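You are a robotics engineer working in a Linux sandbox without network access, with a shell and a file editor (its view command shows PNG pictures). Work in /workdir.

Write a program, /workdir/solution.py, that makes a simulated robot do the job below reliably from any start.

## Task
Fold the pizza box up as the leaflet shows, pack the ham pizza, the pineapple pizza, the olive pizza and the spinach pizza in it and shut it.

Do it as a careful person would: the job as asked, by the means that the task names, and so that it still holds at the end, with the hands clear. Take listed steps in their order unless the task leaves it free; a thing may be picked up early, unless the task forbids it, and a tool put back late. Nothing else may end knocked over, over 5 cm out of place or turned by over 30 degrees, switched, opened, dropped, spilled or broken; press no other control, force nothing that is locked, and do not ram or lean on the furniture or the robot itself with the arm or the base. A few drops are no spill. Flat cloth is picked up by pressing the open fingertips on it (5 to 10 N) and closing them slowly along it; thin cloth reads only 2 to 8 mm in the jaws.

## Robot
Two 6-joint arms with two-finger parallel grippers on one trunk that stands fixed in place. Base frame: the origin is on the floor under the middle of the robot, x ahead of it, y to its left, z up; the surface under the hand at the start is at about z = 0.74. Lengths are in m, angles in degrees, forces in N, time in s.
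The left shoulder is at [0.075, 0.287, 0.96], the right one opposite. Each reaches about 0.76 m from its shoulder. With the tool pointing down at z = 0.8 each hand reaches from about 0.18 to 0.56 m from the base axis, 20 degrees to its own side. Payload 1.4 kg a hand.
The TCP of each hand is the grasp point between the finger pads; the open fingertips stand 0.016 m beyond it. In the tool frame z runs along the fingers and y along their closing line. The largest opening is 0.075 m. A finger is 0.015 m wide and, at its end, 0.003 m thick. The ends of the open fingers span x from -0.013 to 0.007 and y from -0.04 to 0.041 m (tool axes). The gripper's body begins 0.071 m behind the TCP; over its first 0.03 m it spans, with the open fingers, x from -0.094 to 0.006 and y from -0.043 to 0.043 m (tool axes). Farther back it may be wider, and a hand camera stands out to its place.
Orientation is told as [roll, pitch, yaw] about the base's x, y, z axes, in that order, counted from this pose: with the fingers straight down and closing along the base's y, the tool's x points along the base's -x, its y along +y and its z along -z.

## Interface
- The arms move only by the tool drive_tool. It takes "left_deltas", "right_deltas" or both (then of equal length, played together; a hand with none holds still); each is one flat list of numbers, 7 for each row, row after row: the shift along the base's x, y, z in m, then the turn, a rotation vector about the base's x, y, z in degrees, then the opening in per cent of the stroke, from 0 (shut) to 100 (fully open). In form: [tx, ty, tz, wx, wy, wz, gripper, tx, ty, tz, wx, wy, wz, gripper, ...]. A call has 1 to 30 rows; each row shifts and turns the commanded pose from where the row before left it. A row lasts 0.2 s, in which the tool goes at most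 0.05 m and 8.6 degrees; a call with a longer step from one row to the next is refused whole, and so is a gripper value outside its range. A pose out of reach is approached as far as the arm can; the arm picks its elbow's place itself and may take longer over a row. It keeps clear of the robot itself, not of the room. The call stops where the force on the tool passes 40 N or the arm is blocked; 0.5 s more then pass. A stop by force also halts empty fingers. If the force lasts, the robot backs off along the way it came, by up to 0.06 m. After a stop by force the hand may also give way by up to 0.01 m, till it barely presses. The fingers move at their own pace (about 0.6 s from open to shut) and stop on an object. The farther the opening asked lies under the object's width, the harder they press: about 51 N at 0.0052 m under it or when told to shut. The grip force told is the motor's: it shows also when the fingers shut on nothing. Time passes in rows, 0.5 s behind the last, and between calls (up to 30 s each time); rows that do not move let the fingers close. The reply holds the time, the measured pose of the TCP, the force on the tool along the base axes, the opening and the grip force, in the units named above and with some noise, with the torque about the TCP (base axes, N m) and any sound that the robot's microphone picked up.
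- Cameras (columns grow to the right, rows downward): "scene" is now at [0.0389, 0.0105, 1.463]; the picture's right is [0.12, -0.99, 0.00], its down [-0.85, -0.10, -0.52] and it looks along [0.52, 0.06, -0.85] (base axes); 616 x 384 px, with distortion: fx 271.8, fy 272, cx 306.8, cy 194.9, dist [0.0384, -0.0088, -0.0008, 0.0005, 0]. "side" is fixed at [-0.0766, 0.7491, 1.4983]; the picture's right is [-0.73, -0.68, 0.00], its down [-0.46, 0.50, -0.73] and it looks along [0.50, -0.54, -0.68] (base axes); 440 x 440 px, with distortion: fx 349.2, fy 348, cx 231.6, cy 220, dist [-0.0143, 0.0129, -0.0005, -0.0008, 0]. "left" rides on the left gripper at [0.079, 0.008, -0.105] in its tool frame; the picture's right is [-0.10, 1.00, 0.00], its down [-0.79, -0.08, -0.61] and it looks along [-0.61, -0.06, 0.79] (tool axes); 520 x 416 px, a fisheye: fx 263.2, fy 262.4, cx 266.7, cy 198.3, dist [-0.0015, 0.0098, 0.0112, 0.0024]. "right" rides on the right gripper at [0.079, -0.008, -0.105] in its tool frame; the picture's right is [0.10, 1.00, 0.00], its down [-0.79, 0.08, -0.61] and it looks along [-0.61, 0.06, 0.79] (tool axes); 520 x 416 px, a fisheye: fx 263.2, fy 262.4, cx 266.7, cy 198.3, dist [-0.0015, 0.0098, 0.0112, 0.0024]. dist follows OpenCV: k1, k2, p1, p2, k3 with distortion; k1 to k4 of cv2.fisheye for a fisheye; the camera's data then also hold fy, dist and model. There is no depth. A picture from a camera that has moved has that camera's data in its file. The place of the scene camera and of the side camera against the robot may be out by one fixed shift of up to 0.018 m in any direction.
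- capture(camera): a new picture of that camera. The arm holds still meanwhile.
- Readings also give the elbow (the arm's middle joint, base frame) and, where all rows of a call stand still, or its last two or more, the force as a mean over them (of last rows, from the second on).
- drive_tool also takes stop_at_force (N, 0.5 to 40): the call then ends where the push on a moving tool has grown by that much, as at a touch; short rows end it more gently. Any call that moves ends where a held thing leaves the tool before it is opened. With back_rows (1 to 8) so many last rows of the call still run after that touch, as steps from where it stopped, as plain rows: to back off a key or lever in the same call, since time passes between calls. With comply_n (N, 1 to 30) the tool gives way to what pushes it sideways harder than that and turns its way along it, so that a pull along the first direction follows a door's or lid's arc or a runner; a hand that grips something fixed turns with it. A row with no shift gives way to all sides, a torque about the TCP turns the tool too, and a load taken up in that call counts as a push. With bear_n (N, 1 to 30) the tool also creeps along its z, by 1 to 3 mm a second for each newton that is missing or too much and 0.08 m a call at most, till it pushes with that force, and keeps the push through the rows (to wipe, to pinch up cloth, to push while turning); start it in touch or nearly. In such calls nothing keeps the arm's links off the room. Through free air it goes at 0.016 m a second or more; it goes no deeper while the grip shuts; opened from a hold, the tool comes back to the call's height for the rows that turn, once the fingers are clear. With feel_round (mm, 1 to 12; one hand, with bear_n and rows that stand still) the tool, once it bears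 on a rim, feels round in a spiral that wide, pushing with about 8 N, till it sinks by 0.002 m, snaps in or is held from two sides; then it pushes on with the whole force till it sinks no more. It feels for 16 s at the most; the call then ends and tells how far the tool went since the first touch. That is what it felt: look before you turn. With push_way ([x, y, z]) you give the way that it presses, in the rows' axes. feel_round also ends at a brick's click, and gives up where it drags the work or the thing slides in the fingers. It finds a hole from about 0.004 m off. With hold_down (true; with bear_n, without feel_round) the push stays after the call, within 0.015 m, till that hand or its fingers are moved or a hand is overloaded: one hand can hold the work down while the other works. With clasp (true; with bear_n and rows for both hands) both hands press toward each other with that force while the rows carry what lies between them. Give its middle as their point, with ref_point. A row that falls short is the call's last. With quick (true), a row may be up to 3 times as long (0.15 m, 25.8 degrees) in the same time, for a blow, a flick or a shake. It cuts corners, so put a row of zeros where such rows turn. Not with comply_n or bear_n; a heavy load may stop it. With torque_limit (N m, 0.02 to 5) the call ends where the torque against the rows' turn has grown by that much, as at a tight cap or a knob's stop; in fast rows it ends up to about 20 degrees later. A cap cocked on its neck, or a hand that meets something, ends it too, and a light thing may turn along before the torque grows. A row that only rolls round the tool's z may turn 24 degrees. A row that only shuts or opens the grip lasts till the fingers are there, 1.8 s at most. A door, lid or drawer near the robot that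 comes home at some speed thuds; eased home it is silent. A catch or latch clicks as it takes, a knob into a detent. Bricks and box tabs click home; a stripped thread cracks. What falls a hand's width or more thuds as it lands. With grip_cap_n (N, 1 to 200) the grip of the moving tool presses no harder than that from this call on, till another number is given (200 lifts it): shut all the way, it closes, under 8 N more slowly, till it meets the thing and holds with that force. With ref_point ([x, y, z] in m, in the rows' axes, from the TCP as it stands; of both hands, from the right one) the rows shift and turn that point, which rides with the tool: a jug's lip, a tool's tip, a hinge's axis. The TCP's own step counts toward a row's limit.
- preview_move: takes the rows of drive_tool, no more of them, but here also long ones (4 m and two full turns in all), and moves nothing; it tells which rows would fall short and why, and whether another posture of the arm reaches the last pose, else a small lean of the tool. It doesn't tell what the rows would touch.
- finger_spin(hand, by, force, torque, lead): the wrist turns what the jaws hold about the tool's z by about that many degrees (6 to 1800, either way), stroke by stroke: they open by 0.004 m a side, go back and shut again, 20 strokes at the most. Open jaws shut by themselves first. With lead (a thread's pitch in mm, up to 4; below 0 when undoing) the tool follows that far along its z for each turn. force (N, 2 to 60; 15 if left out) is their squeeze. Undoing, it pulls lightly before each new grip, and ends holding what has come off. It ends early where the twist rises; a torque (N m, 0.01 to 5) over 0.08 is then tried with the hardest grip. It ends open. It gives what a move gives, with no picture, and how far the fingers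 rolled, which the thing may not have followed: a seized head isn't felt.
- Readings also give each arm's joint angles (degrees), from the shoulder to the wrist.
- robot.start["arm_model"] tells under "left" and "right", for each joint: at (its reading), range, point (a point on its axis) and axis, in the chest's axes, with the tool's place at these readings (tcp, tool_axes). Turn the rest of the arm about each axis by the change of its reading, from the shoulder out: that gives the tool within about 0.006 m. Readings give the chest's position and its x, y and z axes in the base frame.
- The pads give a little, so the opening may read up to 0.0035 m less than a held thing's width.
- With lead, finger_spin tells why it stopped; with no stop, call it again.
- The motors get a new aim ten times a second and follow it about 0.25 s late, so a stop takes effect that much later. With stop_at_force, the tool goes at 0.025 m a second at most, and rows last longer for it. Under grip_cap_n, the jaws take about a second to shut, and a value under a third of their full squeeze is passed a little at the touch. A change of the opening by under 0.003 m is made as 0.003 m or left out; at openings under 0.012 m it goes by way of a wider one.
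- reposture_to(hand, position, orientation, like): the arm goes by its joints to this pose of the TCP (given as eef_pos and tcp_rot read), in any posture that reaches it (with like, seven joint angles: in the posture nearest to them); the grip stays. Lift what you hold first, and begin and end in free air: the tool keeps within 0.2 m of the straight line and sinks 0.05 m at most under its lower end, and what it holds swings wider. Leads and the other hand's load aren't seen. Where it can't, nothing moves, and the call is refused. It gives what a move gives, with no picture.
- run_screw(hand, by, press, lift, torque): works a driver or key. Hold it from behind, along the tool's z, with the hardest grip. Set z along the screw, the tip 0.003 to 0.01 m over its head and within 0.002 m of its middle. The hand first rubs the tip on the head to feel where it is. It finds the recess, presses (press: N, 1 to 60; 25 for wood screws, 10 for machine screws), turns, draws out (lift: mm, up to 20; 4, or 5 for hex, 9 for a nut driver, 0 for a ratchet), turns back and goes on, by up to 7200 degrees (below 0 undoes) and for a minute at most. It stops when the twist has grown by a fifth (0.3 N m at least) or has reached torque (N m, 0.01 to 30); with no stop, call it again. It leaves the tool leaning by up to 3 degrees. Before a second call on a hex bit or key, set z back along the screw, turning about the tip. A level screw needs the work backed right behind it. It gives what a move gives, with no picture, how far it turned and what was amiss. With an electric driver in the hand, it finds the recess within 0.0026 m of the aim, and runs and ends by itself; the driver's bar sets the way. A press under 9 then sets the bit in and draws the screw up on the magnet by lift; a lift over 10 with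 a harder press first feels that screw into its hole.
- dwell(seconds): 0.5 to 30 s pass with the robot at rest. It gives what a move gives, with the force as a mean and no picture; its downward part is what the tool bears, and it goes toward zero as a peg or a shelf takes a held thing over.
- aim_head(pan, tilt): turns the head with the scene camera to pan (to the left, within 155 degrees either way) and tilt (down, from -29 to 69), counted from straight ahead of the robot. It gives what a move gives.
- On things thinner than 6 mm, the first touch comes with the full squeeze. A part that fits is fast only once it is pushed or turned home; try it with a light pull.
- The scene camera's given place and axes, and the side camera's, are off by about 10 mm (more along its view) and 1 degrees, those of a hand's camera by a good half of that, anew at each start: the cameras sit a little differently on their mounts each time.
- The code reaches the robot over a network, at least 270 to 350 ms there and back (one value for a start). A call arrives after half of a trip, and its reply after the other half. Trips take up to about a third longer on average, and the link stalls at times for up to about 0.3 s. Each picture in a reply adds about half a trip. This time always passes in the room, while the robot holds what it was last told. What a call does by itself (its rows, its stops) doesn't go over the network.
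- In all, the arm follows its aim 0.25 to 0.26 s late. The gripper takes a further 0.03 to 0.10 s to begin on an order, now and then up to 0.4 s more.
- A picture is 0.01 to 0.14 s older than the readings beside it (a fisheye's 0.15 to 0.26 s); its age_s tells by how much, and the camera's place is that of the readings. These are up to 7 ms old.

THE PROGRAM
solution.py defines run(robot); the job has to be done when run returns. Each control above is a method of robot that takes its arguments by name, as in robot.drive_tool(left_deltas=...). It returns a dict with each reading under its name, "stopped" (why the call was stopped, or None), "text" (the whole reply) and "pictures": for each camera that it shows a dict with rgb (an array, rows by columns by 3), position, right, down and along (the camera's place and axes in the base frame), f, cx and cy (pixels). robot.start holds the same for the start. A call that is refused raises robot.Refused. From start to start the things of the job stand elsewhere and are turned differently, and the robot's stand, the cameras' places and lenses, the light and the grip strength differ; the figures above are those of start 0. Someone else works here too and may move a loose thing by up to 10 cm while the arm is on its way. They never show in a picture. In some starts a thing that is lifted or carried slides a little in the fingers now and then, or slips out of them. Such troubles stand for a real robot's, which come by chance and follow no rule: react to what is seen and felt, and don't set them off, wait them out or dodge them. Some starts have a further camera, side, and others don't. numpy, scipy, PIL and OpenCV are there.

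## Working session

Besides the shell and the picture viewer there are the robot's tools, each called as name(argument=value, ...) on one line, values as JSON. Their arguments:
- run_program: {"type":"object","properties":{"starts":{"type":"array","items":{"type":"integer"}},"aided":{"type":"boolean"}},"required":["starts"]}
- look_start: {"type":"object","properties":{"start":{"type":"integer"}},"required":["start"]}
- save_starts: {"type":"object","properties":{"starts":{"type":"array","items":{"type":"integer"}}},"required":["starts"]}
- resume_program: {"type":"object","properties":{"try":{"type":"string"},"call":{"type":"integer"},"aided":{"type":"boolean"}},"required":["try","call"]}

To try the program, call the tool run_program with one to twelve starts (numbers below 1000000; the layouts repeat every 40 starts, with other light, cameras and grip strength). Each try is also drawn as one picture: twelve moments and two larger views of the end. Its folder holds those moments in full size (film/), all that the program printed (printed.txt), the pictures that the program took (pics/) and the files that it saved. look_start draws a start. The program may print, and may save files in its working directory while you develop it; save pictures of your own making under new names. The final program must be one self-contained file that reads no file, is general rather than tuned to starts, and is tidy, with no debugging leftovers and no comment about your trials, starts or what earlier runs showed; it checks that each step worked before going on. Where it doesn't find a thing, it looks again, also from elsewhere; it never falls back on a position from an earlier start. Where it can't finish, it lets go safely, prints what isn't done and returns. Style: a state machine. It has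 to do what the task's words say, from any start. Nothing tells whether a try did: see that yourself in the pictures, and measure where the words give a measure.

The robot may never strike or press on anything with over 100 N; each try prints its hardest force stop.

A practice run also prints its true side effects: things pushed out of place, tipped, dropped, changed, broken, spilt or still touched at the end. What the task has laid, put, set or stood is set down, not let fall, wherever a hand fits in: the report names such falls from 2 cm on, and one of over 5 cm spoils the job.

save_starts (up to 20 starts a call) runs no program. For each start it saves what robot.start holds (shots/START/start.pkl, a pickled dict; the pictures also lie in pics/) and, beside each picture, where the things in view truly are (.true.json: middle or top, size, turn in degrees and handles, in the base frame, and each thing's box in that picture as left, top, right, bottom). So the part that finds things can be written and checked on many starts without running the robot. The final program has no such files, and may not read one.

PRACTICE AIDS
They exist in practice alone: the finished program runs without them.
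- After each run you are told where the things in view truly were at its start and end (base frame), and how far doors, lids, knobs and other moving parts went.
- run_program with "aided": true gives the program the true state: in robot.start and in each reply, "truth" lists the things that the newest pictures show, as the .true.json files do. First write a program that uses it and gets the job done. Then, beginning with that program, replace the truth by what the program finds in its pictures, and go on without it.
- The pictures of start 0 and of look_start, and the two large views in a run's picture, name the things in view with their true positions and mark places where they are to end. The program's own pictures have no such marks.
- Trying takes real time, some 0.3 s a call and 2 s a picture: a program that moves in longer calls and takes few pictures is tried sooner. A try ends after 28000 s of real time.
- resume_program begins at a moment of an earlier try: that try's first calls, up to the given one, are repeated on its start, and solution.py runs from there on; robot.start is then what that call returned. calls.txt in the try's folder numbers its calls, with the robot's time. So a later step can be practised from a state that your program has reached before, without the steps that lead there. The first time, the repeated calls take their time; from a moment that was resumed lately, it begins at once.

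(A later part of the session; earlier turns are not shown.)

View /workdir/tmp/m.png

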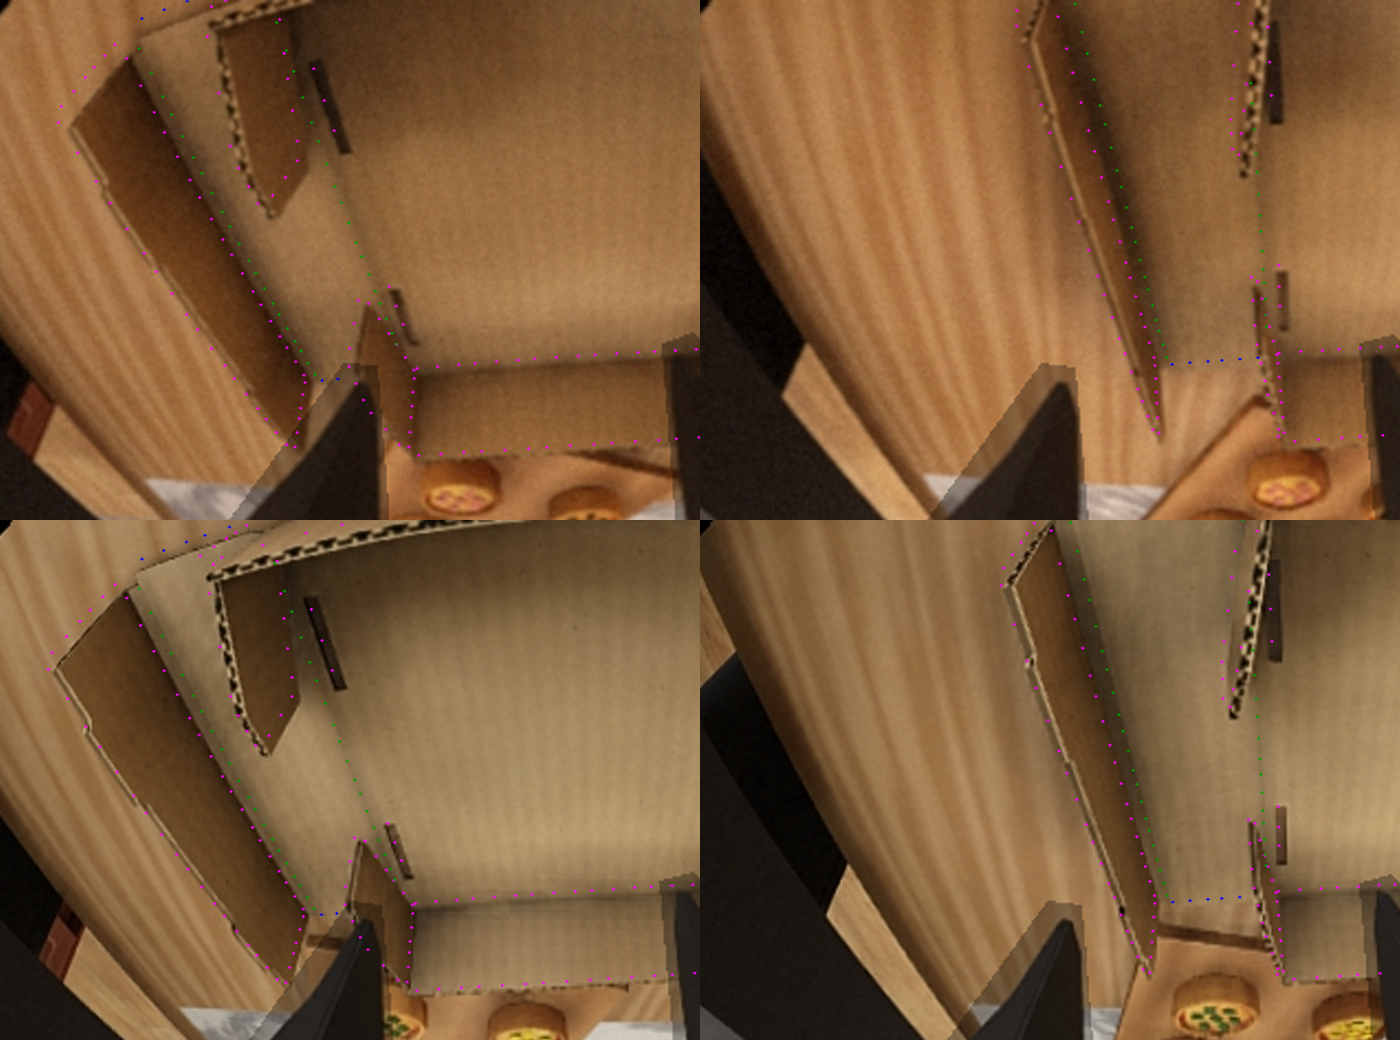

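```bash
cd /workdir && wc -l fin/*.py src/dev3.py && cat build.sh && cat fin/e_motion.py
```

```text
  127 fin/a_base.py
  102 fin/b_box.py
  287 fin/c_vision.py
   95 fin/d_scene.py
  196 fin/e_motion.py
  292 fin/f_moves.py
  184 fin/g_worker.py
  363 fin/h_job.py
  116 src/dev3.py
 1762 total
#!/bin/bash
# build.sh STOP_AFTER MAX_SETBACKS SPLIT   (no arguments: the final program)
cd /workdir; cat fin/[a-h]_*.py > solution.py
if [ -n "$1" ]; then cat src/dev3.py >> solution.py; echo "STOP_AFTER, MAX_SETBACKS, SPLIT = '$1', ${2:-2}, ${3:-5}" >> solution.py; [ -f exp3.py ] && cat exp3.py >> solution.py; fi
python3 -m py_compile solution.py && wc -l solution.py


# ---------------------------------------------------------------- poses and the room for them

FULL_GRIP, PIZZA_GRIP = 200, 4.5
TIP, PADS, PALM_EDGE = (-1, 16), (-1, 12), (-90, -71)
IN_ROOM, ON_TABLE = (np.zeros(3), np.eye(3)), table_frame(0, 0, 0)

# Slices through the hand and its camera: z, least and greatest x, half width, share of the opening added to it.
SLICES = [(16, -6, 5, 3, 0.5), (-2, -20, 6, 8, 0.5), (-20, -36, 6, 16, 0.5), (-38, -50, 6, 22, 0.5), (-55, -66, 6, 27, 0.5),
          (-72, -94, 6, 27, 0.5), (-72, -94, 6, 43, 0), (-101, -94, 6, 45, 0), (-135, -76, -12, 30, 0),
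          (-175, -76, -12, 30, 0), (-215, -76, -12, 30, 0), (-96, 68, 104, 20, 0), (-125, 60, 104, 20, 0)]
HAND = np.array([(x, side * half, z) for z, *ends, half, _ in SLICES for x in ends for side in (-1, 1)], float)
JAWS = np.array([(0, side * share, 0) for *_, share in SLICES for _ in range(2) for side in (-1, 1)])


@dataclass
class Pose:
    """Where a spot of the hand is to be, how the tool is turned from straight down, and what it does there."""
    place: np.ndarray
    turn: np.ndarray = field(default_factory=lambda: np.eye(3))
    gap: float = 0.0
    finger: float = 0.0  # the spot lies on the finger at -1 or 1, or between them
    push: np.ndarray = field(default_factory=lambda: np.zeros(3))
    spot: tuple = TIP
    speed: float = 150.0
    grip: bool = False  # the jaws are told to shut, and the gap is what they should meet
    cap: float = FULL_GRIP
    hold: float = 0.0  # seconds

    @property
    def tool(self):
        return self.turn @ DOWN

    @property
    def point(self):
        return vec(self.spot[0], self.finger * self.gap / 2, self.spot[1])

    def but(self, **changes):
        return replace(self, **changes)

    def moved(self, shift, **changes):
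        return self.but(place=self.place + shift, **changes)

    def free(self, shift, **changes):
        """The same pose, shifted, with nothing pressed or held."""
        return self.moved(shift, **{'push': np.zeros(3), 'speed': 150.0, 'grip': False, 'cap': FULL_GRIP, 'hold': 0.0, **changes})

    def within(self, frame):
        origin, axes = frame
        return self.but(place=origin + axes @ self.place, turn=axes @ self.turn, push=axes @ self.push)


def block(frame, low, high):
    """A solid, as the normals and offsets of its faces."""
    origin, axes = frame
    normals = np.r_[axes.T, -axes.T]
    return normals, np.r_[high, np.negative(low)] + normals @ origin


def disc(foot):
    """A pizza as a solid."""
    normals = np.array([(cos(bearing), sin(bearing), 0) for bearing in range(0, 360, 30)] + [UP])
    return normals, normals @ foot + np.where(normals[:, 2], PIZZA_TOP, PIZZA_RADIUS)


def clearance(points, solids):
    """How far the nearest of some points is from the nearest solid."""
    return np.min([(points @ normals.T - offsets).max(-1).min(-1) for normals, offsets in solids], 0)


STAND = block(ON_TABLE, (-999, -999, -999), (160, 999, 108))


class Arm:
    """Turns wanted poses into rows, allowing for the joints' offsets, friction and give."""

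    def __init__(self, name, start, belief):
        self.name, self.belief, self.side = name, belief, 1 if name == 'left' else -1
        self.chain = Chain(start['arm_model'][name], np.array(start['chest position']))
        self.limits = self.chain.limits + [[1], [-1]]
        self.read(start)
        self.sent = self.measured
        self.relax()

    def read(self, reply):
        tool = Rotation.from_euler('xyz', reply[self.name + '_tcp_rot'], degrees=True).as_matrix() @ DOWN
        self.measured = 1000 * np.array(reply[self.name + '_eef_pos']), tool
        self.read_joints = self.chain.inverse(*self.measured, np.array(reply[self.name + '_joint angles'])[JOINTS])[0]
        self.width, self.moment = 1000 * reply[self.name + '_width'], 1000 * np.array(reply[self.name + '_moment'])

    def relax(self):
        """Take the pose that the arm is in as the wanted one."""
        self.wanted, self.lead, self.trim = self.read_joints, np.zeros(6), np.zeros(6)
        place, tool, _ = self.chain.forward(self.joints, Pose(UP).point)
        self.want = Pose(place, tool @ DOWN, self.width)

    @property
    def offset(self):
        return self.belief.state[OFFSET[self.name]]

    @property
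    def joints(self):
        return self.read_joints + self.offset

    def place(self, **changes):
        """Where the wanted pose's spot is."""
        return self.chain.forward(self.joints, self.want.but(gap=self.width, **changes).point)[0]

    def solve(self, places, tools, points, guess=None):
        """The joint readings for poses, within the joints' ranges, and by how much they miss."""
        joints, miss = self.chain.inverse(places, tools, guess if guess is None else guess + self.offset, points, self.limits + self.offset)
        return joints - self.offset, miss

    def give(self, readings, points, pushes):
        """How much farther the joints have to be sent to exert a force."""
        rates = self.chain.forward(readings + self.offset, points)[2][..., :3, :]
        return turned(np.swapaxes(rates, -1, -2), pushes) / STIFFNESS

    def room(self, readings, gaps, solids, give=0):
        """The least of the hand's distances from the solids and the stand, and of the joints' from their stops."""
        hand = HAND + np.asarray(gaps)[..., None, None] * JAWS
        (place, tool, _), (aim, aim_tool, _) = self.chain.forward(readings + self.offset), self.chain.forward(readings + give)
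        stops = np.min([bound for joints in (readings, readings + give) for bound in (joints - self.limits[0], self.limits[1] - joints)], (0, -1))
        return np.min([clearance(place[..., None, :] + hand @ np.swapaxes(tool, -1, -2), solids),
                       clearance(aim[..., None, :] + hand @ np.swapaxes(aim_tool, -1, -2), [STAND]),
                       3 * stops, 140 - np.linalg.norm(aim - self.chain.forward(readings)[0], axis=-1)], 0)

    def room_for(self, poses, frames, solids):
        """The room that the tightest of some poses leaves, in each of many frames."""
        origins, axes = (part[:, None] for part in frames)
        places, tools, points, pushes, gaps = (np.array([getattr(pose, name) for pose in poses]) for name in ('place', 'tool', 'point', 'push', 'gap'))
        readings, miss = self.solve(origins + turned(axes, places), axes @ tools, points)
        return (self.room(readings, gaps, solids, self.give(readings, points, turned(axes, pushes))) - miss).min(1)

    def aim(self, readings, gap, give=0):
        readings = readings + self.trim
        self.lead, self.wanted = np.clip(self.lead + (readings - self.wanted) / 0.15, -1, 1), readings
        self.last_aim = *self.chain.forward(np.clip(readings + SAG + FRICTION * self.lead + give, *self.limits))[:2], gap
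        return self.last_aim

    def toward(self, goal):
        """Aims, one for each row, that take the wanted pose straight to a goal."""
        old, self.want, aims = self.want, goal, []
        if old.cap < FULL_GRIP <= goal.cap:
            old = old.but(gap=self.width)
        twist = turn_of(goal.turn @ old.turn.T)
        count = 1 + int(max(np.linalg.norm(goal.place - old.place) / (0.2 * goal.speed), np.linalg.norm(twist) / (4 if goal.push.any() else 7),
                            np.linalg.norm(goal.push - old.push) / 5, abs(goal.gap - old.gap) / 20))
        for share in np.arange(1, count + 1) / count:
            place, point, push, gap = ((1 - share) * getattr(old, name) + share * getattr(goal, name) for name in ('place', 'point', 'push', 'gap'))
            readings = self.solve(place, rotation(share * twist) @ old.tool, point, self.wanted)[0]
            aims.append(self.aim(readings, 0 if goal.grip else gap, self.give(readings, point, push)))
        return aims + aims[-1:] * round(goal.hold / 0.2)

    def route(self, goal, solids):
        """Aims that take the hand over or round the solids to a goal, by the joints."""
        home, best = vec(300, 170 * self.side), None
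        heights, pulls = np.array([(height, pull) for height in (0, 110, 150, 200, 250) for pull in (0, 0.6)]).T
        stations = [np.tile(self.wanted, (len(heights), 1))]
        for pose, share in ((self.want, 0), (self.want, 1), (goal, 1), (goal, 0)):
            places = np.c_[pose.place[:2] + share * pulls[:, None] * (home - pose.place[:2]), np.maximum(pose.place[2], TABLE + heights)]
            stations.append(self.solve(places, np.tile(pose.tool, (len(places), 1, 1)), pose.point)[0])
        stations.append(np.tile(self.solve(goal.place, goal.tool, goal.point)[0], (len(heights), 1)))
        for way in np.swapaxes(stations, 0, 1):
            places, _, _ = self.chain.forward(way)
            times = np.maximum(np.linalg.norm(np.diff(places, axis=0), axis=1) / (0.28 * goal.speed), np.abs(np.diff(way, axis=0)).max(1) / 7)
            path = np.concatenate([np.linspace(a, b, int(time + 1.9))[1:] for a, b, time in zip(way, way[1:], times)] + [way[-1:]])
            cost = len(path) + np.sum(np.maximum(30 - self.room(path, np.full(len(path), goal.gap), solids), 0) ** 2) / 40
            if best is None or cost < best[0]:
                best = cost, path
        self.want, self.trim = goal, np.zeros(6)
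        aims = [self.aim(readings, 0 if goal.grip else goal.gap) for readings in best[1]]
        return aims + aims[-1:] * round(goal.hold / 0.2)

    def correct(self, limit=1.5):
        """Send the joints on by what they lag behind, up to some degrees in all."""
        wanted = self.solve(self.want.place, self.want.tool, self.want.point, self.wanted)[0]
        self.trim = np.clip(self.trim + wanted - self.read_joints, -limit, limit)

    def realign(self):
        """In free air the arm follows its commands, so a wide gap means that count of them has been lost."""
        expected = self.chain.forward(self.read_joints + SAG + FRICTION * self.lead)[:2]
        if np.linalg.norm(expected[0] - self.sent[0]) > 14:
            self.sent = expected

    def rows(self, aims):
        """Rows for drive_tool, and the aim that each of them serves."""
        rows, owners = [], []
        for k, (place, tool, gap) in enumerate(aims):
            shift, twist = place - self.sent[0], turn_of(tool @ self.sent[1].T)
            count = 1 + int(max(np.linalg.norm(shift) / 49, np.linalg.norm(twist) / 8.5))
            rows += [[*shift / count / 1000, *twist / count, np.clip(100 * gap / OPEN, 0, 100)]] * count
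            owners += [k] * count
            self.sent = place, tool
        return np.array(rows), owners
```

```bash
cd /workdir && cat fin/f_moves.py
```

```text
# ---------------------------------------------------------------- the moves, in the box frame

LEFT, RIGHT, FRONT, BACK = 1, -1, -1, 1
WALL, FLAT, STEEP = 48.0, 6.0, 27.0
SIDE_NAMES, END_NAMES = {LEFT: 'left', RIGHT: 'right'}, {FRONT: 'front', BACK: 'back'}
ACROSS = yaw(-90)


def press(place, turn, force):
    """Shut fingers come along their axis and hold the floor down."""
    down = Pose(vec(*place, CARD), turn, speed=40)
    return [down.free(90 * turn[:, 2]), down.free(10 * turn[:, 2], hold=0.2), down, down.but(push=-force * UP, hold=0.2)]


@dataclass
class Flap:
    """A panel that one hand folds: one finger holds the card down inside the crease, the other rolls the panel over."""
    panel: str
    hinge: np.ndarray
    out: np.ndarray
    width: float
    turn: np.ndarray
    goal: float
    deepest: float = 31.0
    roll: float = 42.0
    force: float = 23.0

    def pose(self, inset, roll, gap, load=1.0, z=CARD, share=0.0, **more):
        turn, inner = lean(self.out, roll) @ self.turn, -np.sign(self.turn[:, 1] @ self.out)
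        place = self.hinge - inset * self.out + z * UP - inner * share * gap * turn[:, 1]
        return Pose(place, turn, gap, inner * (1 - 2 * share), -load * self.force * (UP + 0.15 * self.out), **more)

    def views(self):
        """From one side alone, the panel's edge looks the same at two angles."""
        return [Pose(self.hinge + offset * self.out + 95 * UP, self.turn, OPEN) for offset in (-62, 18)]

    def inset(self, angle):
        return min(18, 64 - self.width) if angle < FLAT else min(self.deepest, 69 - self.width * cos(angle), 19 + 0.35 * angle)

    def approach(self, angle):
        inset = self.inset(angle) - 5
        above = self.pose(inset, 2, OPEN, 0, 22 + self.width * sin(angle), hold=0.2)
        return [above.free(40 * UP), above, self.pose(inset, 2, OPEN, 0, 8, speed=80)]

    def levelled(self, roll):
        return self.pose(self.inset(0), roll, min(self.inset(0) + self.width + 9, OPEN), share=0.3, hold=0.2)

    def lift(self, roll):
        """The edge of the flat panel is pinched against the grip of the pressing finger, and lifted."""
        inset = self.inset(0)
        return [self.pose(inset, roll, inset + self.width - 1, share=0.3, grip=True, cap=16, hold=0.6),
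                self.pose(inset, -28, inset + self.width - 5, grip=True, cap=16), *self.leave(inset)]

    def push(self, angle):
        """The inner finger lands, and the outer one pushes the slanting panel over."""
        inset, roll = self.inset(angle), np.interp(angle, (10, 30), (0, -8))
        return [self.pose(inset, roll, OPEN, 0, 0, speed=60), self.pose(inset, roll, OPEN, 0.9, hold=0.2),
                *self.stroke(inset, roll, angle), *self.leave(inset)]

    def stroke(self, inset, roll, angle):
        """A panel that is steep enough goes far over, and is held there for the card to yield."""
        cap = 0.52 * self.force
        moves = [self.pose(inset, roll - 2, inset + 30, 0.9, cap=cap, hold=0.6), self.pose(inset, -19, 0.45 * inset + 33, cap=cap, hold=0.2)]
        if angle < STEEP:
            return [*moves, self.pose(inset, -40, 0.4 * inset + 30, cap=cap, hold=0.4)]
        return [*moves, self.pose(inset, -34, 0.4 * inset + 21, cap=16, hold=0.4), self.pose(inset, -42, 20, 0.9, grip=True, cap=20, hold=0.6),
                self.pose(inset, -self.roll, 20, 0.8, grip=True, cap=20, hold=11), self.pose(inset, -38, 48, 0.6)]

    def leave(self, inset):
        return [self.pose(inset, -20, 70, 0.2), self.pose(inset, -3, OPEN, 0, 12), self.pose(inset, 0, OPEN, 0, 90)]

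    def needs(self):
        return {'left': [*self.views(), self.levelled(3), self.lift(3)[1], *self.stroke(self.inset(60), 0, 60)[-4::2]]}


class Hook(Flap):
    """The front wall, with the inner wall standing on it, may not go past the upright."""

    def stroke(self, inset, roll, angle):
        return [self.pose(inset, roll - 2, inset + 40, 0.9, cap=12, hold=0.6), self.pose(inset, -22, inset + 40, cap=12, hold=0.2),
                self.pose(inset, -45, 0.7 * inset + 47, cap=12, hold=3), self.pose(inset, -35, 68, 0.6)]


def side_walls(side):
    return [Flap(f'{SIDE_NAMES[side]} side', vec(u, 94 * side, 0), vec(0, side, 0), WALL, pitch(slant), 85, roll=51)
            for u, slant in ((-10, 0), (-10, -12), (15, 8), (-30, -20))]


def wings(side):
    return [Flap(f'{SIDE_NAMES[side]} wing', vec(u, 90.5 * side, 0), vec(0, side, 0), 39.5, pitch(slant), 86)
            for u, slant in ((228, 0), (225, -12), (222, -22))]


def inner_walls():
    return [Flap('inner wall', vec(-144.5, 18, 0), vec(-1, 0, 0), 46.5, ACROSS @ pitch(slant), 83, deepest=28, roll=48) for slant in (0, -12)]


def hooks():
    return [Hook('front wall', vec(-89, 12, 0), vec(-1, 0, 0), 57, ACROSS @ pitch(-20), 30)]


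def lid_flaps():
    return [Flap('flap', vec(305, 0, 0), vec(1, 0, 0), 40.5, ACROSS @ pitch(slant), 70, force=17) for slant in (-15, -25, 0)]


@dataclass
class Ear:
    """An ear is swept in by the shut fingers, then pinched toward its side wall, while the other hand holds the floor."""
    side: int
    end: int

    def __post_init__(self):
        self.hand, self.helper = HANDS[::self.side]
        self.panel = f'{self.hand} {END_NAMES[self.end]} ear'
        self.goal = 82 if self.end == FRONT else 88

    def ways(self, angle):
        """Along the ear, and the way that it turns."""
        return vec(self.end * cos(angle), -self.side * sin(angle), 0), vec(-self.end * sin(angle), -self.side * cos(angle), 0)

    def holder(self):
        return press((0, -35 * self.side), lean((0, -self.side), 25), 13)

    def views(self):
        return [Pose(vec(95 * self.end + u, v * self.side, 105), lean((0, self.side), 12), OPEN) for u, v in ((45, 30), (0, 80))]

    def swept(self, angle, load=1.0, **more):
        tilt, slant, twist = (25, -5, 0) if self.end == BACK else (10, -22, 97) if self.side == LEFT else (25, -5, 160)
        along, ahead = self.ways(angle)
        place = vec(86 * self.end, 94 * self.side, np.interp(angle, (35, 80), (10, 16))) + 38 * along - 6 * ahead
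        push = load * np.interp(angle, (-10, 20, 150), (0, 1, 3.5)) * ahead
        return Pose(place, lean((0, self.side), tilt) @ pitch(slant) @ yaw(twist), push=push, speed=80, **more)

    def sweep(self):
        moves = [*map(self.swept, (-35, 0, 25, 50, 65, 80)), self.swept(95, hold=1.6), self.swept(75, 0.5), self.swept(55, 0), self.swept(30, 0)]
        return [moves[0].free(70 * UP), *moves, moves[-1].free(60 * UP)]

    def pinched(self, angle, load=1.0, **more):
        """The inner finger's nearest corner lies on the ear, and the outer finger backs the side wall."""
        tilt, slant = {(LEFT, BACK): (3, -10), (LEFT, FRONT): (3, 0), (RIGHT, BACK): (12, -25), (RIGHT, FRONT): (12, -10)}[self.side, self.end]
        turn, z = lean((0, self.side), tilt) @ pitch(slant), np.interp(angle, (50, 100), (30, 34))
        corners = []
        for x, flare in ((5, 0), (-5, -0.84)):
            for face in (0, -self.side):
                corner, edge = turn @ DOWN @ vec(x, 3 * face, 0), turn @ DOWN @ vec(flare, 0.305 * face, -1)
                corners += [corner, corner + edge * (WALL - z - corner[2]) / edge[2]]
        along, ahead = self.ways(angle)
        depths = np.array(corners) @ ahead
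        contact = np.average(corners, 0, np.exp(depths / 1.5))
        place = vec(86 * self.end, np.interp(angle, (90, 140), (95, 98.5)) * self.side, z) + (41 - contact @ along) * along - (CARD / 2 + depths.max()) * ahead
        gap = (95.5 + np.interp(angle, (115, 140), (13, 5)) - self.side * place[1]) / cos(tilt)
        push = vec(-self.end * load * np.interp(angle, (60, 100, 150), (0, 2.5, 1.5)), 0, 0)
        return Pose(place, turn, gap, -self.side, push, speed=60, **more)

    def pinch(self, extra=0):
        deepest = self.pinched((143 if self.end == FRONT else 157) + extra, hold=10)
        clear = deepest.free(vec(0, self.side * (deepest.gap + 4 - OPEN), 0), gap=OPEN, speed=60, hold=0.2)
        return [self.pinched(28).free(45 * UP), *map(self.pinched, (28, 60, 85, 110, 130)), deepest, clear, clear.free(55 * UP)]

    def needs(self):
        return {self.hand: [*self.views(), *map(self.swept, (-35, 50, 95)), *self.pinch()[1::5]], self.helper: self.holder()[::3]}


class FrontWall:
    """The creased front wall is raised against the ears, and the inner wall is rolled over them."""
    ASIDE, RIDGE = 48, -85.5

    @staticmethod
    def turn(tilt, slant=-15):
        return lean((-1, 0), tilt) @ ACROSS @ pitch(slant)

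    def holder(self):
        return press((-5, -28), lean((0, -1), 27), 16)

    def raised(self, angle, rest):
        """The near finger bears the wall: at first its top corner, then its face."""
        tilt, overlap = np.interp(angle, (25, 60), (40, 45)), np.interp(angle, (25, 84), (22, 27))
        corner = vec(-88 - 56 * cos(angle) - 1.5 * sin(angle), self.ASIDE, 1.5 + 55 * sin(angle))
        along = vec(sin(tilt), 0, -cos(tilt)) if tilt < 90 - angle else vec(cos(angle), 0, -sin(angle))
        push = np.interp(angle, (rest, 84), (0, 6)) * vec(sin(angle), 0, 0.3 * cos(angle))
        return Pose(corner + overlap * along, self.turn(tilt), OPEN, -1, push, speed=60, hold=0.2)

    def entry(self, rest):
        beside = self.raised(rest, rest).moved(vec(-16, 0, 0))
        return [beside.free(50 * beside.turn[:, 2]), beside]

    def roll(self):
        """The near finger keeps the front wall up, and the far one presses the inner wall over and down."""
        steps = [(29, 45, 75, 6, 0), (29, 45, 50, 5, 1), (29, 40, 43, 4, 3), (28, 33, 37, 3, 5), (27, 24, 30, 3, 6), (25, 16, 25, 3, 7), (22, 8, 20, 2, 8), (18, 0, 16, 1, 9)]
        return [Pose(vec(-92, self.ASIDE, z), self.turn(tilt), gap, -1, vec(ahead, 0, -down), speed=60, cap=30, hold=0.4) for z, tilt, gap, ahead, down in steps]

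    def straddle(self, gap, force, slant=-15, **more):
        """The fingertips stand on either side of the double wall."""
        return Pose(vec(self.RIDGE, self.ASIDE, CARD), self.turn(0, slant), gap, push=-force * UP, speed=50, **more)

    def lock(self, force):
        """The palm's edge presses the ridge down while the jaws bring the tabs over their slots."""
        palm = Pose(vec(self.RIDGE, -65, 54), self.turn(0, 23), 12, push=-20 * UP, spot=PALM_EDGE, speed=50)
        return [self.straddle(14, 10), self.straddle(14, 10, 15), palm,
                palm.but(push=-force * UP, hold=0.6), palm.but(push=-force * UP, grip=True, cap=5, hold=1.4)]

    def needs(self):
        return {'left': [*self.entry(30), self.roll()[0], self.straddle(20, 20), self.lock(32)[-1]], 'right': self.holder()[::3]}


def on_lid(wall, lid, along, off, v=0.0):
    """A point along the lid and off its inner face, and the way that the lid turns."""
    ahead = vec(-sin(wall + lid), 0, cos(wall + lid))
    return vec(89 + WALL * cos(wall) + along * cos(wall + lid), v, CARD / 2 + WALL * sin(wall) + along * sin(wall + lid)) + off * ahead, ahead


class BackWall:
    """The back wall is raised with the lid, which is held by its left wing."""

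    def holder(self):
        return press((-40, -45), lean((-1, 0), 8) @ yaw(90) @ pitch(-27), 13)

    def view(self):
        return Pose(vec(200, 40, 200), pitch(-20), OPEN)

    def held(self, angle, load=0.0, off=18, **more):
        place, ahead = on_lid(min(angle, 90), max(angle - 90, 0), 108, off, 90.5)
        return Pose(place, pitch(np.interp(angle, (0, 100), (-12, -72))), CARD, push=load * ahead, speed=100, grip=True, cap=12, **more)

    def bend(self):
        return [self.held(0, off=85).free(0, gap=40), self.held(0).free(0, gap=40, hold=0.2), self.held(0, hold=0.8),
                *(self.held(angle, 1.2) for angle in (15, 30, 45, 60, 75, 90)), self.held(100, 1.2, hold=10),
                self.held(85), self.held(70), self.held(55, hold=0.2), self.held(55).free(0, gap=30), self.held(55, off=80).free(0, gap=30)]

    def needs(self):
        return {'left': [self.held(angle) for angle in (0, 30, 60, 100)], 'right': self.holder()[::3]}


@dataclass
class Lid:
    """The far finger hooks the lid's end and draws it over; then the near finger tucks the flap in."""
    slant: float
    wall: float
    lid: float

    def hooked(self, wall, load=1.0):
        corner, ahead = on_lid(wall, self.lid, 168, -2)
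        return Pose(corner - 18 * UP, FrontWall.turn(0, self.slant), OPEN, 1, load * ahead, speed=100)

    def pressed(self, angle, tilt=0, gap=OPEN, force=1.5, hold=0.0):
        place, ahead = on_lid(90, angle - 90, np.interp(angle, (90, 130), (148, 120)), -3)
        return Pose(place, FrontWall.turn(tilt, self.slant), gap, 1, force * ahead, speed=80, hold=hold)

    def view(self):
        return self.hooked(self.wall).free(vec(0, 0, 75))

    def draw(self):
        hook = self.hooked(self.wall)
        moves = [hook.free(vec(20, 0, 45)), hook.free(vec(20, 0, 0)), hook, *(self.hooked(wall) for wall in (60, 75) if wall > self.wall + 5)]
        return moves + [self.pressed(angle) for angle in (100, 115) if angle > max(self.wall, 75) + self.lid + 10] + [self.pressed(130, hold=0.2)]

    def tuck(self):
        return [self.pressed(140, 5), self.pressed(150, 10, hold=0.2), self.pressed(158, 19, 64), self.pressed(160, 19, 56, hold=0.4),
                self.pressed(168, 23, 54, hold=0.4), self.pressed(172, 18, 54, hold=0.4), self.pressed(173, 14, 62), self.pressed(175, 5, hold=0.4),
                self.pressed(180, force=4, hold=0.4), self.pressed(180, force=8, hold=8)]

    def needs(self):
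        return {'left': self.draw()[1:] + self.tuck()[3:6]}


@dataclass
class Slot:
    """A pizza's place in the box, and how the hand is turned to set it down there."""
    u: float
    v: float
    twist: float
    slant: float

    def pose(self):
        return holding_pizza(vec(self.u, self.v, CARD), self.twist, self.slant)

    def view(self):
        return self.pose().free(100 * UP, gap=OPEN)

    def needs(self):
        return {'right': [self.pose().but(gap=62), self.view()]}


def holding_pizza(foot, twist, slant):
    return Pose(foot + 6 * UP, yaw(twist) @ pitch(slant), 2 * PIZZA_RADIUS - 8, spot=PADS, grip=True, cap=PIZZA_GRIP)


def wall_grips():
    """Ways to take the box by its left side wall."""
    return [Pose(vec(u, 94, 28), pitch(slant), CARD, grip=True, cap=20, speed=90) for u, slant in ((35, -5), (35, -20), (0, -20), (-35, -22), (45, 10))]
```

```bash
cd /workdir && cat fin/g_worker.py
```

```text
# ---------------------------------------------------------------- acting, looking and planning

ENOUGH, PLENTY = 8.0, 20.0
PLACINGS = np.array(list(product(range(200, 461, 20), range(20, 341, 20), range(-30, 31, 10))), float)
CAMERA_VIEWS = {
    'left': [((40, 30, 150), ACROSS @ pitch(8)), ((20, 0, 115), yaw(-45)), ((0, 0, 115), lean((0, -1), 30)), ((90, 0, 120), pitch(-10)),
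             ((0, -20, 120), yaw(75) @ pitch(-5)), ((0, 0, 115), lean((0, 1), 30)), ((90, 0, 115), pitch(-25) @ ACROSS),
             ((-20, 0, 120), ACROSS @ pitch(-12)), ((0, -50, 130), pitch(-10))],
    'right': [((0, -70, 150), yaw(90) @ pitch(-5)), ((0, -50, 115), yaw(55) @ pitch(-15)), ((10, -50, 115), lean((0, -1), 25) @ pitch(-5)),
              ((-30, -60, 120), lean((0, -1), 25) @ yaw(125)), ((40, -80, 130), yaw(35) @ pitch(-24)), ((30, -30, 120), yaw(80) @ pitch(-25))]}


class Setback(Exception):
    """A step has failed; the hands are to be freed before it is tried again."""


def table_frames(placings):
    return np.c_[placings[:, :2], np.full(len(placings), TABLE)], Rotation.from_rotvec(np.outer(placings[:, 2], UP), degrees=True).as_matrix()


class Worker:
    """The robot with what it knows of the table."""

    def __init__(self, robot):
        self.robot, self.belief = robot, Belief()
        self.arms = {name: Arm(name, robot.start, self.belief) for name in HANDS}
        self.left, self.right = self.arms.values()
        self.things, self.clicks = {}, 0

    def other(self, arm):
        return self.right if arm is self.left else self.left

    def send(self, arm, rows, cap):
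        """One call of drive_tool; gives what stopped it, and how far it fell short."""
        reply = self.robot.drive_tool(**{arm.name + '_deltas': rows.ravel().tolist()}, grip_cap_n=float(cap))
        for each in self.arms.values():
            each.read(reply)
        self.clicks += sum(line.count('click') for line in reply['text'].splitlines() if line.startswith('heard'))
        return reply['stopped'], [1000 * float(short) for short in re.findall(r'short by ([\d.]+) m', reply['text'])]

    def drive(self, arm, aims, cap):
        """A stop slackens both arms, falling short only one; the move goes on if no harm was done."""
        rows, owners = arm.rows(aims)
        for first in range(0, len(rows), 30):
            stop, short = self.send(arm, rows[first:first + 30], cap)
            for each in self.arms.values() if stop else [arm] * bool(short):
                each.sent = each.measured
            if stop and ('held thing' not in stop or cap == PIZZA_GRIP):
                raise Setback(stop)
            if max(short, default=0) > 8:
                raise Setback(f'the {arm.name} hand falls short')
            if stop:
                helper = self.other(arm)
                if helper.want.push.any():
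                    self.drive(helper, [helper.last_aim], helper.want.cap)
                row = min(first + int(re.search(r'row (\d+)', stop)[1]), len(rows))
                return self.drive(arm, aims[owners[row - 1]:], cap)
            if short and len(rows) > first + 30:
                return self.drive(arm, aims[owners[first + 30]:], cap)

    def do(self, arm, poses, frame=None):
        """Go straight from pose to pose."""
        frame = frame or self.belief.frame()
        for cap, group in groupby(poses, lambda pose: pose.cap):
            self.drive(arm, [aim for pose in group for aim in arm.toward(pose.within(frame))], cap)

    def travel(self, arm, pose, frame=None):
        """Go through the air to a pose."""
        helper = self.other(arm)
        body = block(helper.chain.forward(helper.joints)[:2], (-94, -45, -215), (104, 45, -60))
        solids = [*self.things.values(), body, block(ON_TABLE, (-999, -999, -999), (999, 999, 0)), *self.box_solids() * bool(self.things)]
        self.drive(arm, arm.route(pose.within(frame or self.belief.frame()), solids), pose.cap)

    def perform(self, arm, poses, frame=None):
        """Travel to the first pose, take out the arm's lag at the second, and go on through the others."""
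        self.travel(arm, poses[0], frame)
        self.do(arm, [poses[1].but(hold=max(poses[1].hold, 0.4))], frame)
        arm.correct()
        self.do(arm, poses[2:], frame)

    def let_go(self, arm):
        """Stop pushing and draw the hand back along its fingers."""
        self.do(arm, [arm.want.free(0), arm.want.free(95 * arm.want.turn[:, 2])], IN_ROOM)

    def park(self, arm):
        rest = Pose(vec(240, 460 * arm.side, 240), gap=OPEN)
        if np.linalg.norm(arm.place() - rest.within(ON_TABLE).place) > 50:
            self.travel(arm, rest.but(hold=0.2), ON_TABLE)
            arm.realign()

    def picture(self, arm=None, view=None, frame=None):
        """A picture from a hand at rest or from the head, with its camera put where it is believed to be."""
        name = arm.name if arm else 'scene'
        if view:
            self.travel(arm, view.but(hold=0.2), frame)
        if arm:
            self.drive(arm, [arm.last_aim], arm.want.cap)
        picture = Picture(name, self.robot.capture(camera=name)['pictures'][name], arm)
        self.belief.place(picture)
        if arm:
            picture.shade_fingers(picture.project(picture.tips))
        return picture

    def study(self, pictures, panel=None, angles=(), moved=4):
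        """Fit the box to pictures, trying each of the angles for one panel; tells whether they bear a fit out."""
        self.belief.loosen(FOLDS, np.where(np.abs(self.belief.state[FOLDS]) > 8, 1.5, 0.3))
        for doubt in (moved, 22):
            self.belief.loosen(BOX, (doubt, doubt, doubt / 3))
            fit = self.belief.interpret(pictures, panel, angles)
            if min(fit.share(), fit.share(panel or 'floor')) > 0.7:
                self.belief.state, self.belief.spread = fit.state, fit.spread
                return fit
        return None

    def look(self, arm, views, panel=None, angles=ANY_ANGLE, moved=4):
        """Find the box anew and measure a panel's angle, from other places if the first don't show it."""
        for shift, angles in ((0, angles), (vec(20, -15 * arm.side, 35), ANY_ANGLE)):
            pictures = [self.picture(arm, view.moved(shift)) for view in views]
            if self.study(pictures, panel, angles, moved):
                for picture in pictures:
                    self.belief.place(picture)
                return pictures
        raise Setback(f'the {panel or "box"} is not where it should be')

    def calibrate(self, arm):
        """Learn the arm's offsets and its camera's mount from views of the box."""
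        views = [Pose(vec(*place), turn, OPEN) for place, turn in CAMERA_VIEWS[arm.name]]
        rooms = [min(self.room({arm.name: [view]})[0], 25) for view in views]
        pictures = [self.picture(arm, views[k]) for k in sorted(np.argsort(np.negative(rooms), kind='stable')[:len(views) * 2 // 3])]
        self.belief.sight_fingertips(pictures)
        if sum(self.study([picture], moved=0) is None for picture in pictures) > 1:
            raise Setback(f'the {arm.name} camera does not show the box')

    def box_solids(self, panels=NAMES):
        turns, shifts, _, _ = BLANK.pose(np.zeros(3), np.eye(3), self.belief.state[FOLDS])
        shapes = [BLANK.outlines[k] @ turns[k].T + shifts[k] for k in map(NAMES.index, panels)]
        return [block(self.belief.frame(), corners.min(0) - 99 * UP, corners.max(0)) for corners in shapes]

    def room(self, needs, placings=None, solids=()):
        """The room that the arms have for their poses, with the box where it is or at other placings."""
        frames = table_frames(self.belief.state[None, BOX] if placings is None else placings)
        return np.min([self.arms[hand].room_for(poses, frames, [*self.things.values(), *solids]) for hand, poses in needs.items()], 0)

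    def box_room(self, placings):
        turns, shifts, _, _ = BLANK.pose(np.zeros(3), np.eye(3), self.belief.state[FOLDS])
        points = turned(turns[BLANK.panel], BLANK.points[:, 3]) + shifts[BLANK.panel]
        origins, axes = table_frames(placings)
        return clearance(origins[:, None] + points @ np.swapaxes(axes, 1, 2), self.things.values())

    def best_placing(self, ways, later):
        """Where to take the box for the most room now and at the next steps: the room, the placing and the grip for it."""
        here = self.belief.state[BOX]
        free = np.min([self.box_room(here + share * (PLACINGS - here)) + slack for share, slack in ((0.25, 14), (0.5, 10), (0.75, 5), (1, 0))], 0)
        chosen = free >= min(np.percentile(free, 98), 0)
        placings, free = PLACINGS[chosen], free[chosen]
        grips = wall_grips()
        lid = self.box_solids(('lid', 'left wing', 'flap'))
        handles = [np.minimum(self.room({'left': [grip]}, placings), self.room({'left': [grip]}, solids=lid)) + 6 for grip in grips]
        now, *then = (np.max([self.room(way.needs(), placings) for way in step], 0) for step in (ways, *later))
        room = np.min([now, free + 6, np.max(handles, 0)], 0)
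        scores = np.minimum(room, PLENTY) + 2 * np.minimum(room - ENOUGH, 0) - np.abs(placings - here) @ (0.01, 0.01, 0.06)
        k = np.argmax(scores + sum(0.6 * np.clip(each, 0, 14) for each in then))
        return room[k], placings[k], grips[np.argmax(np.minimum(handles, PLENTY)[:, k])]

    def arrange(self, ways, later=()):
        """The way to do a step that leaves the arms room; the box is moved first where none does."""
        room = max(self.room(way.needs())[0] for way in ways)
        if room < ENOUGH and self.belief['left side'] > 60:
            better, placing, grip = self.best_placing(ways, later)
            if better > room + 4:
                self.carry(placing, grip)
        return max(ways, key=lambda way: min(self.room(way.needs())[0], PLENTY))

    def carry(self, placing, grip):
        """Slide the box to another place by its left side wall."""
        view = grip.free(vec(0, -30, 85), gap=OPEN)
        self.park(self.right)
        self.look(self.left, [view])
        self.perform(self.left, [grip.free(55 * UP, gap=40), grip.free(0, gap=40), grip.but(hold=0.8)])
        self.do(self.left, [grip.but(hold=0.4), grip.free(0, gap=26), grip.free(65 * UP, gap=26)], table_frame(*placing))
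        self.belief.reset(BOX, placing, 0)
        self.look(self.left, [view], moved=10)
```

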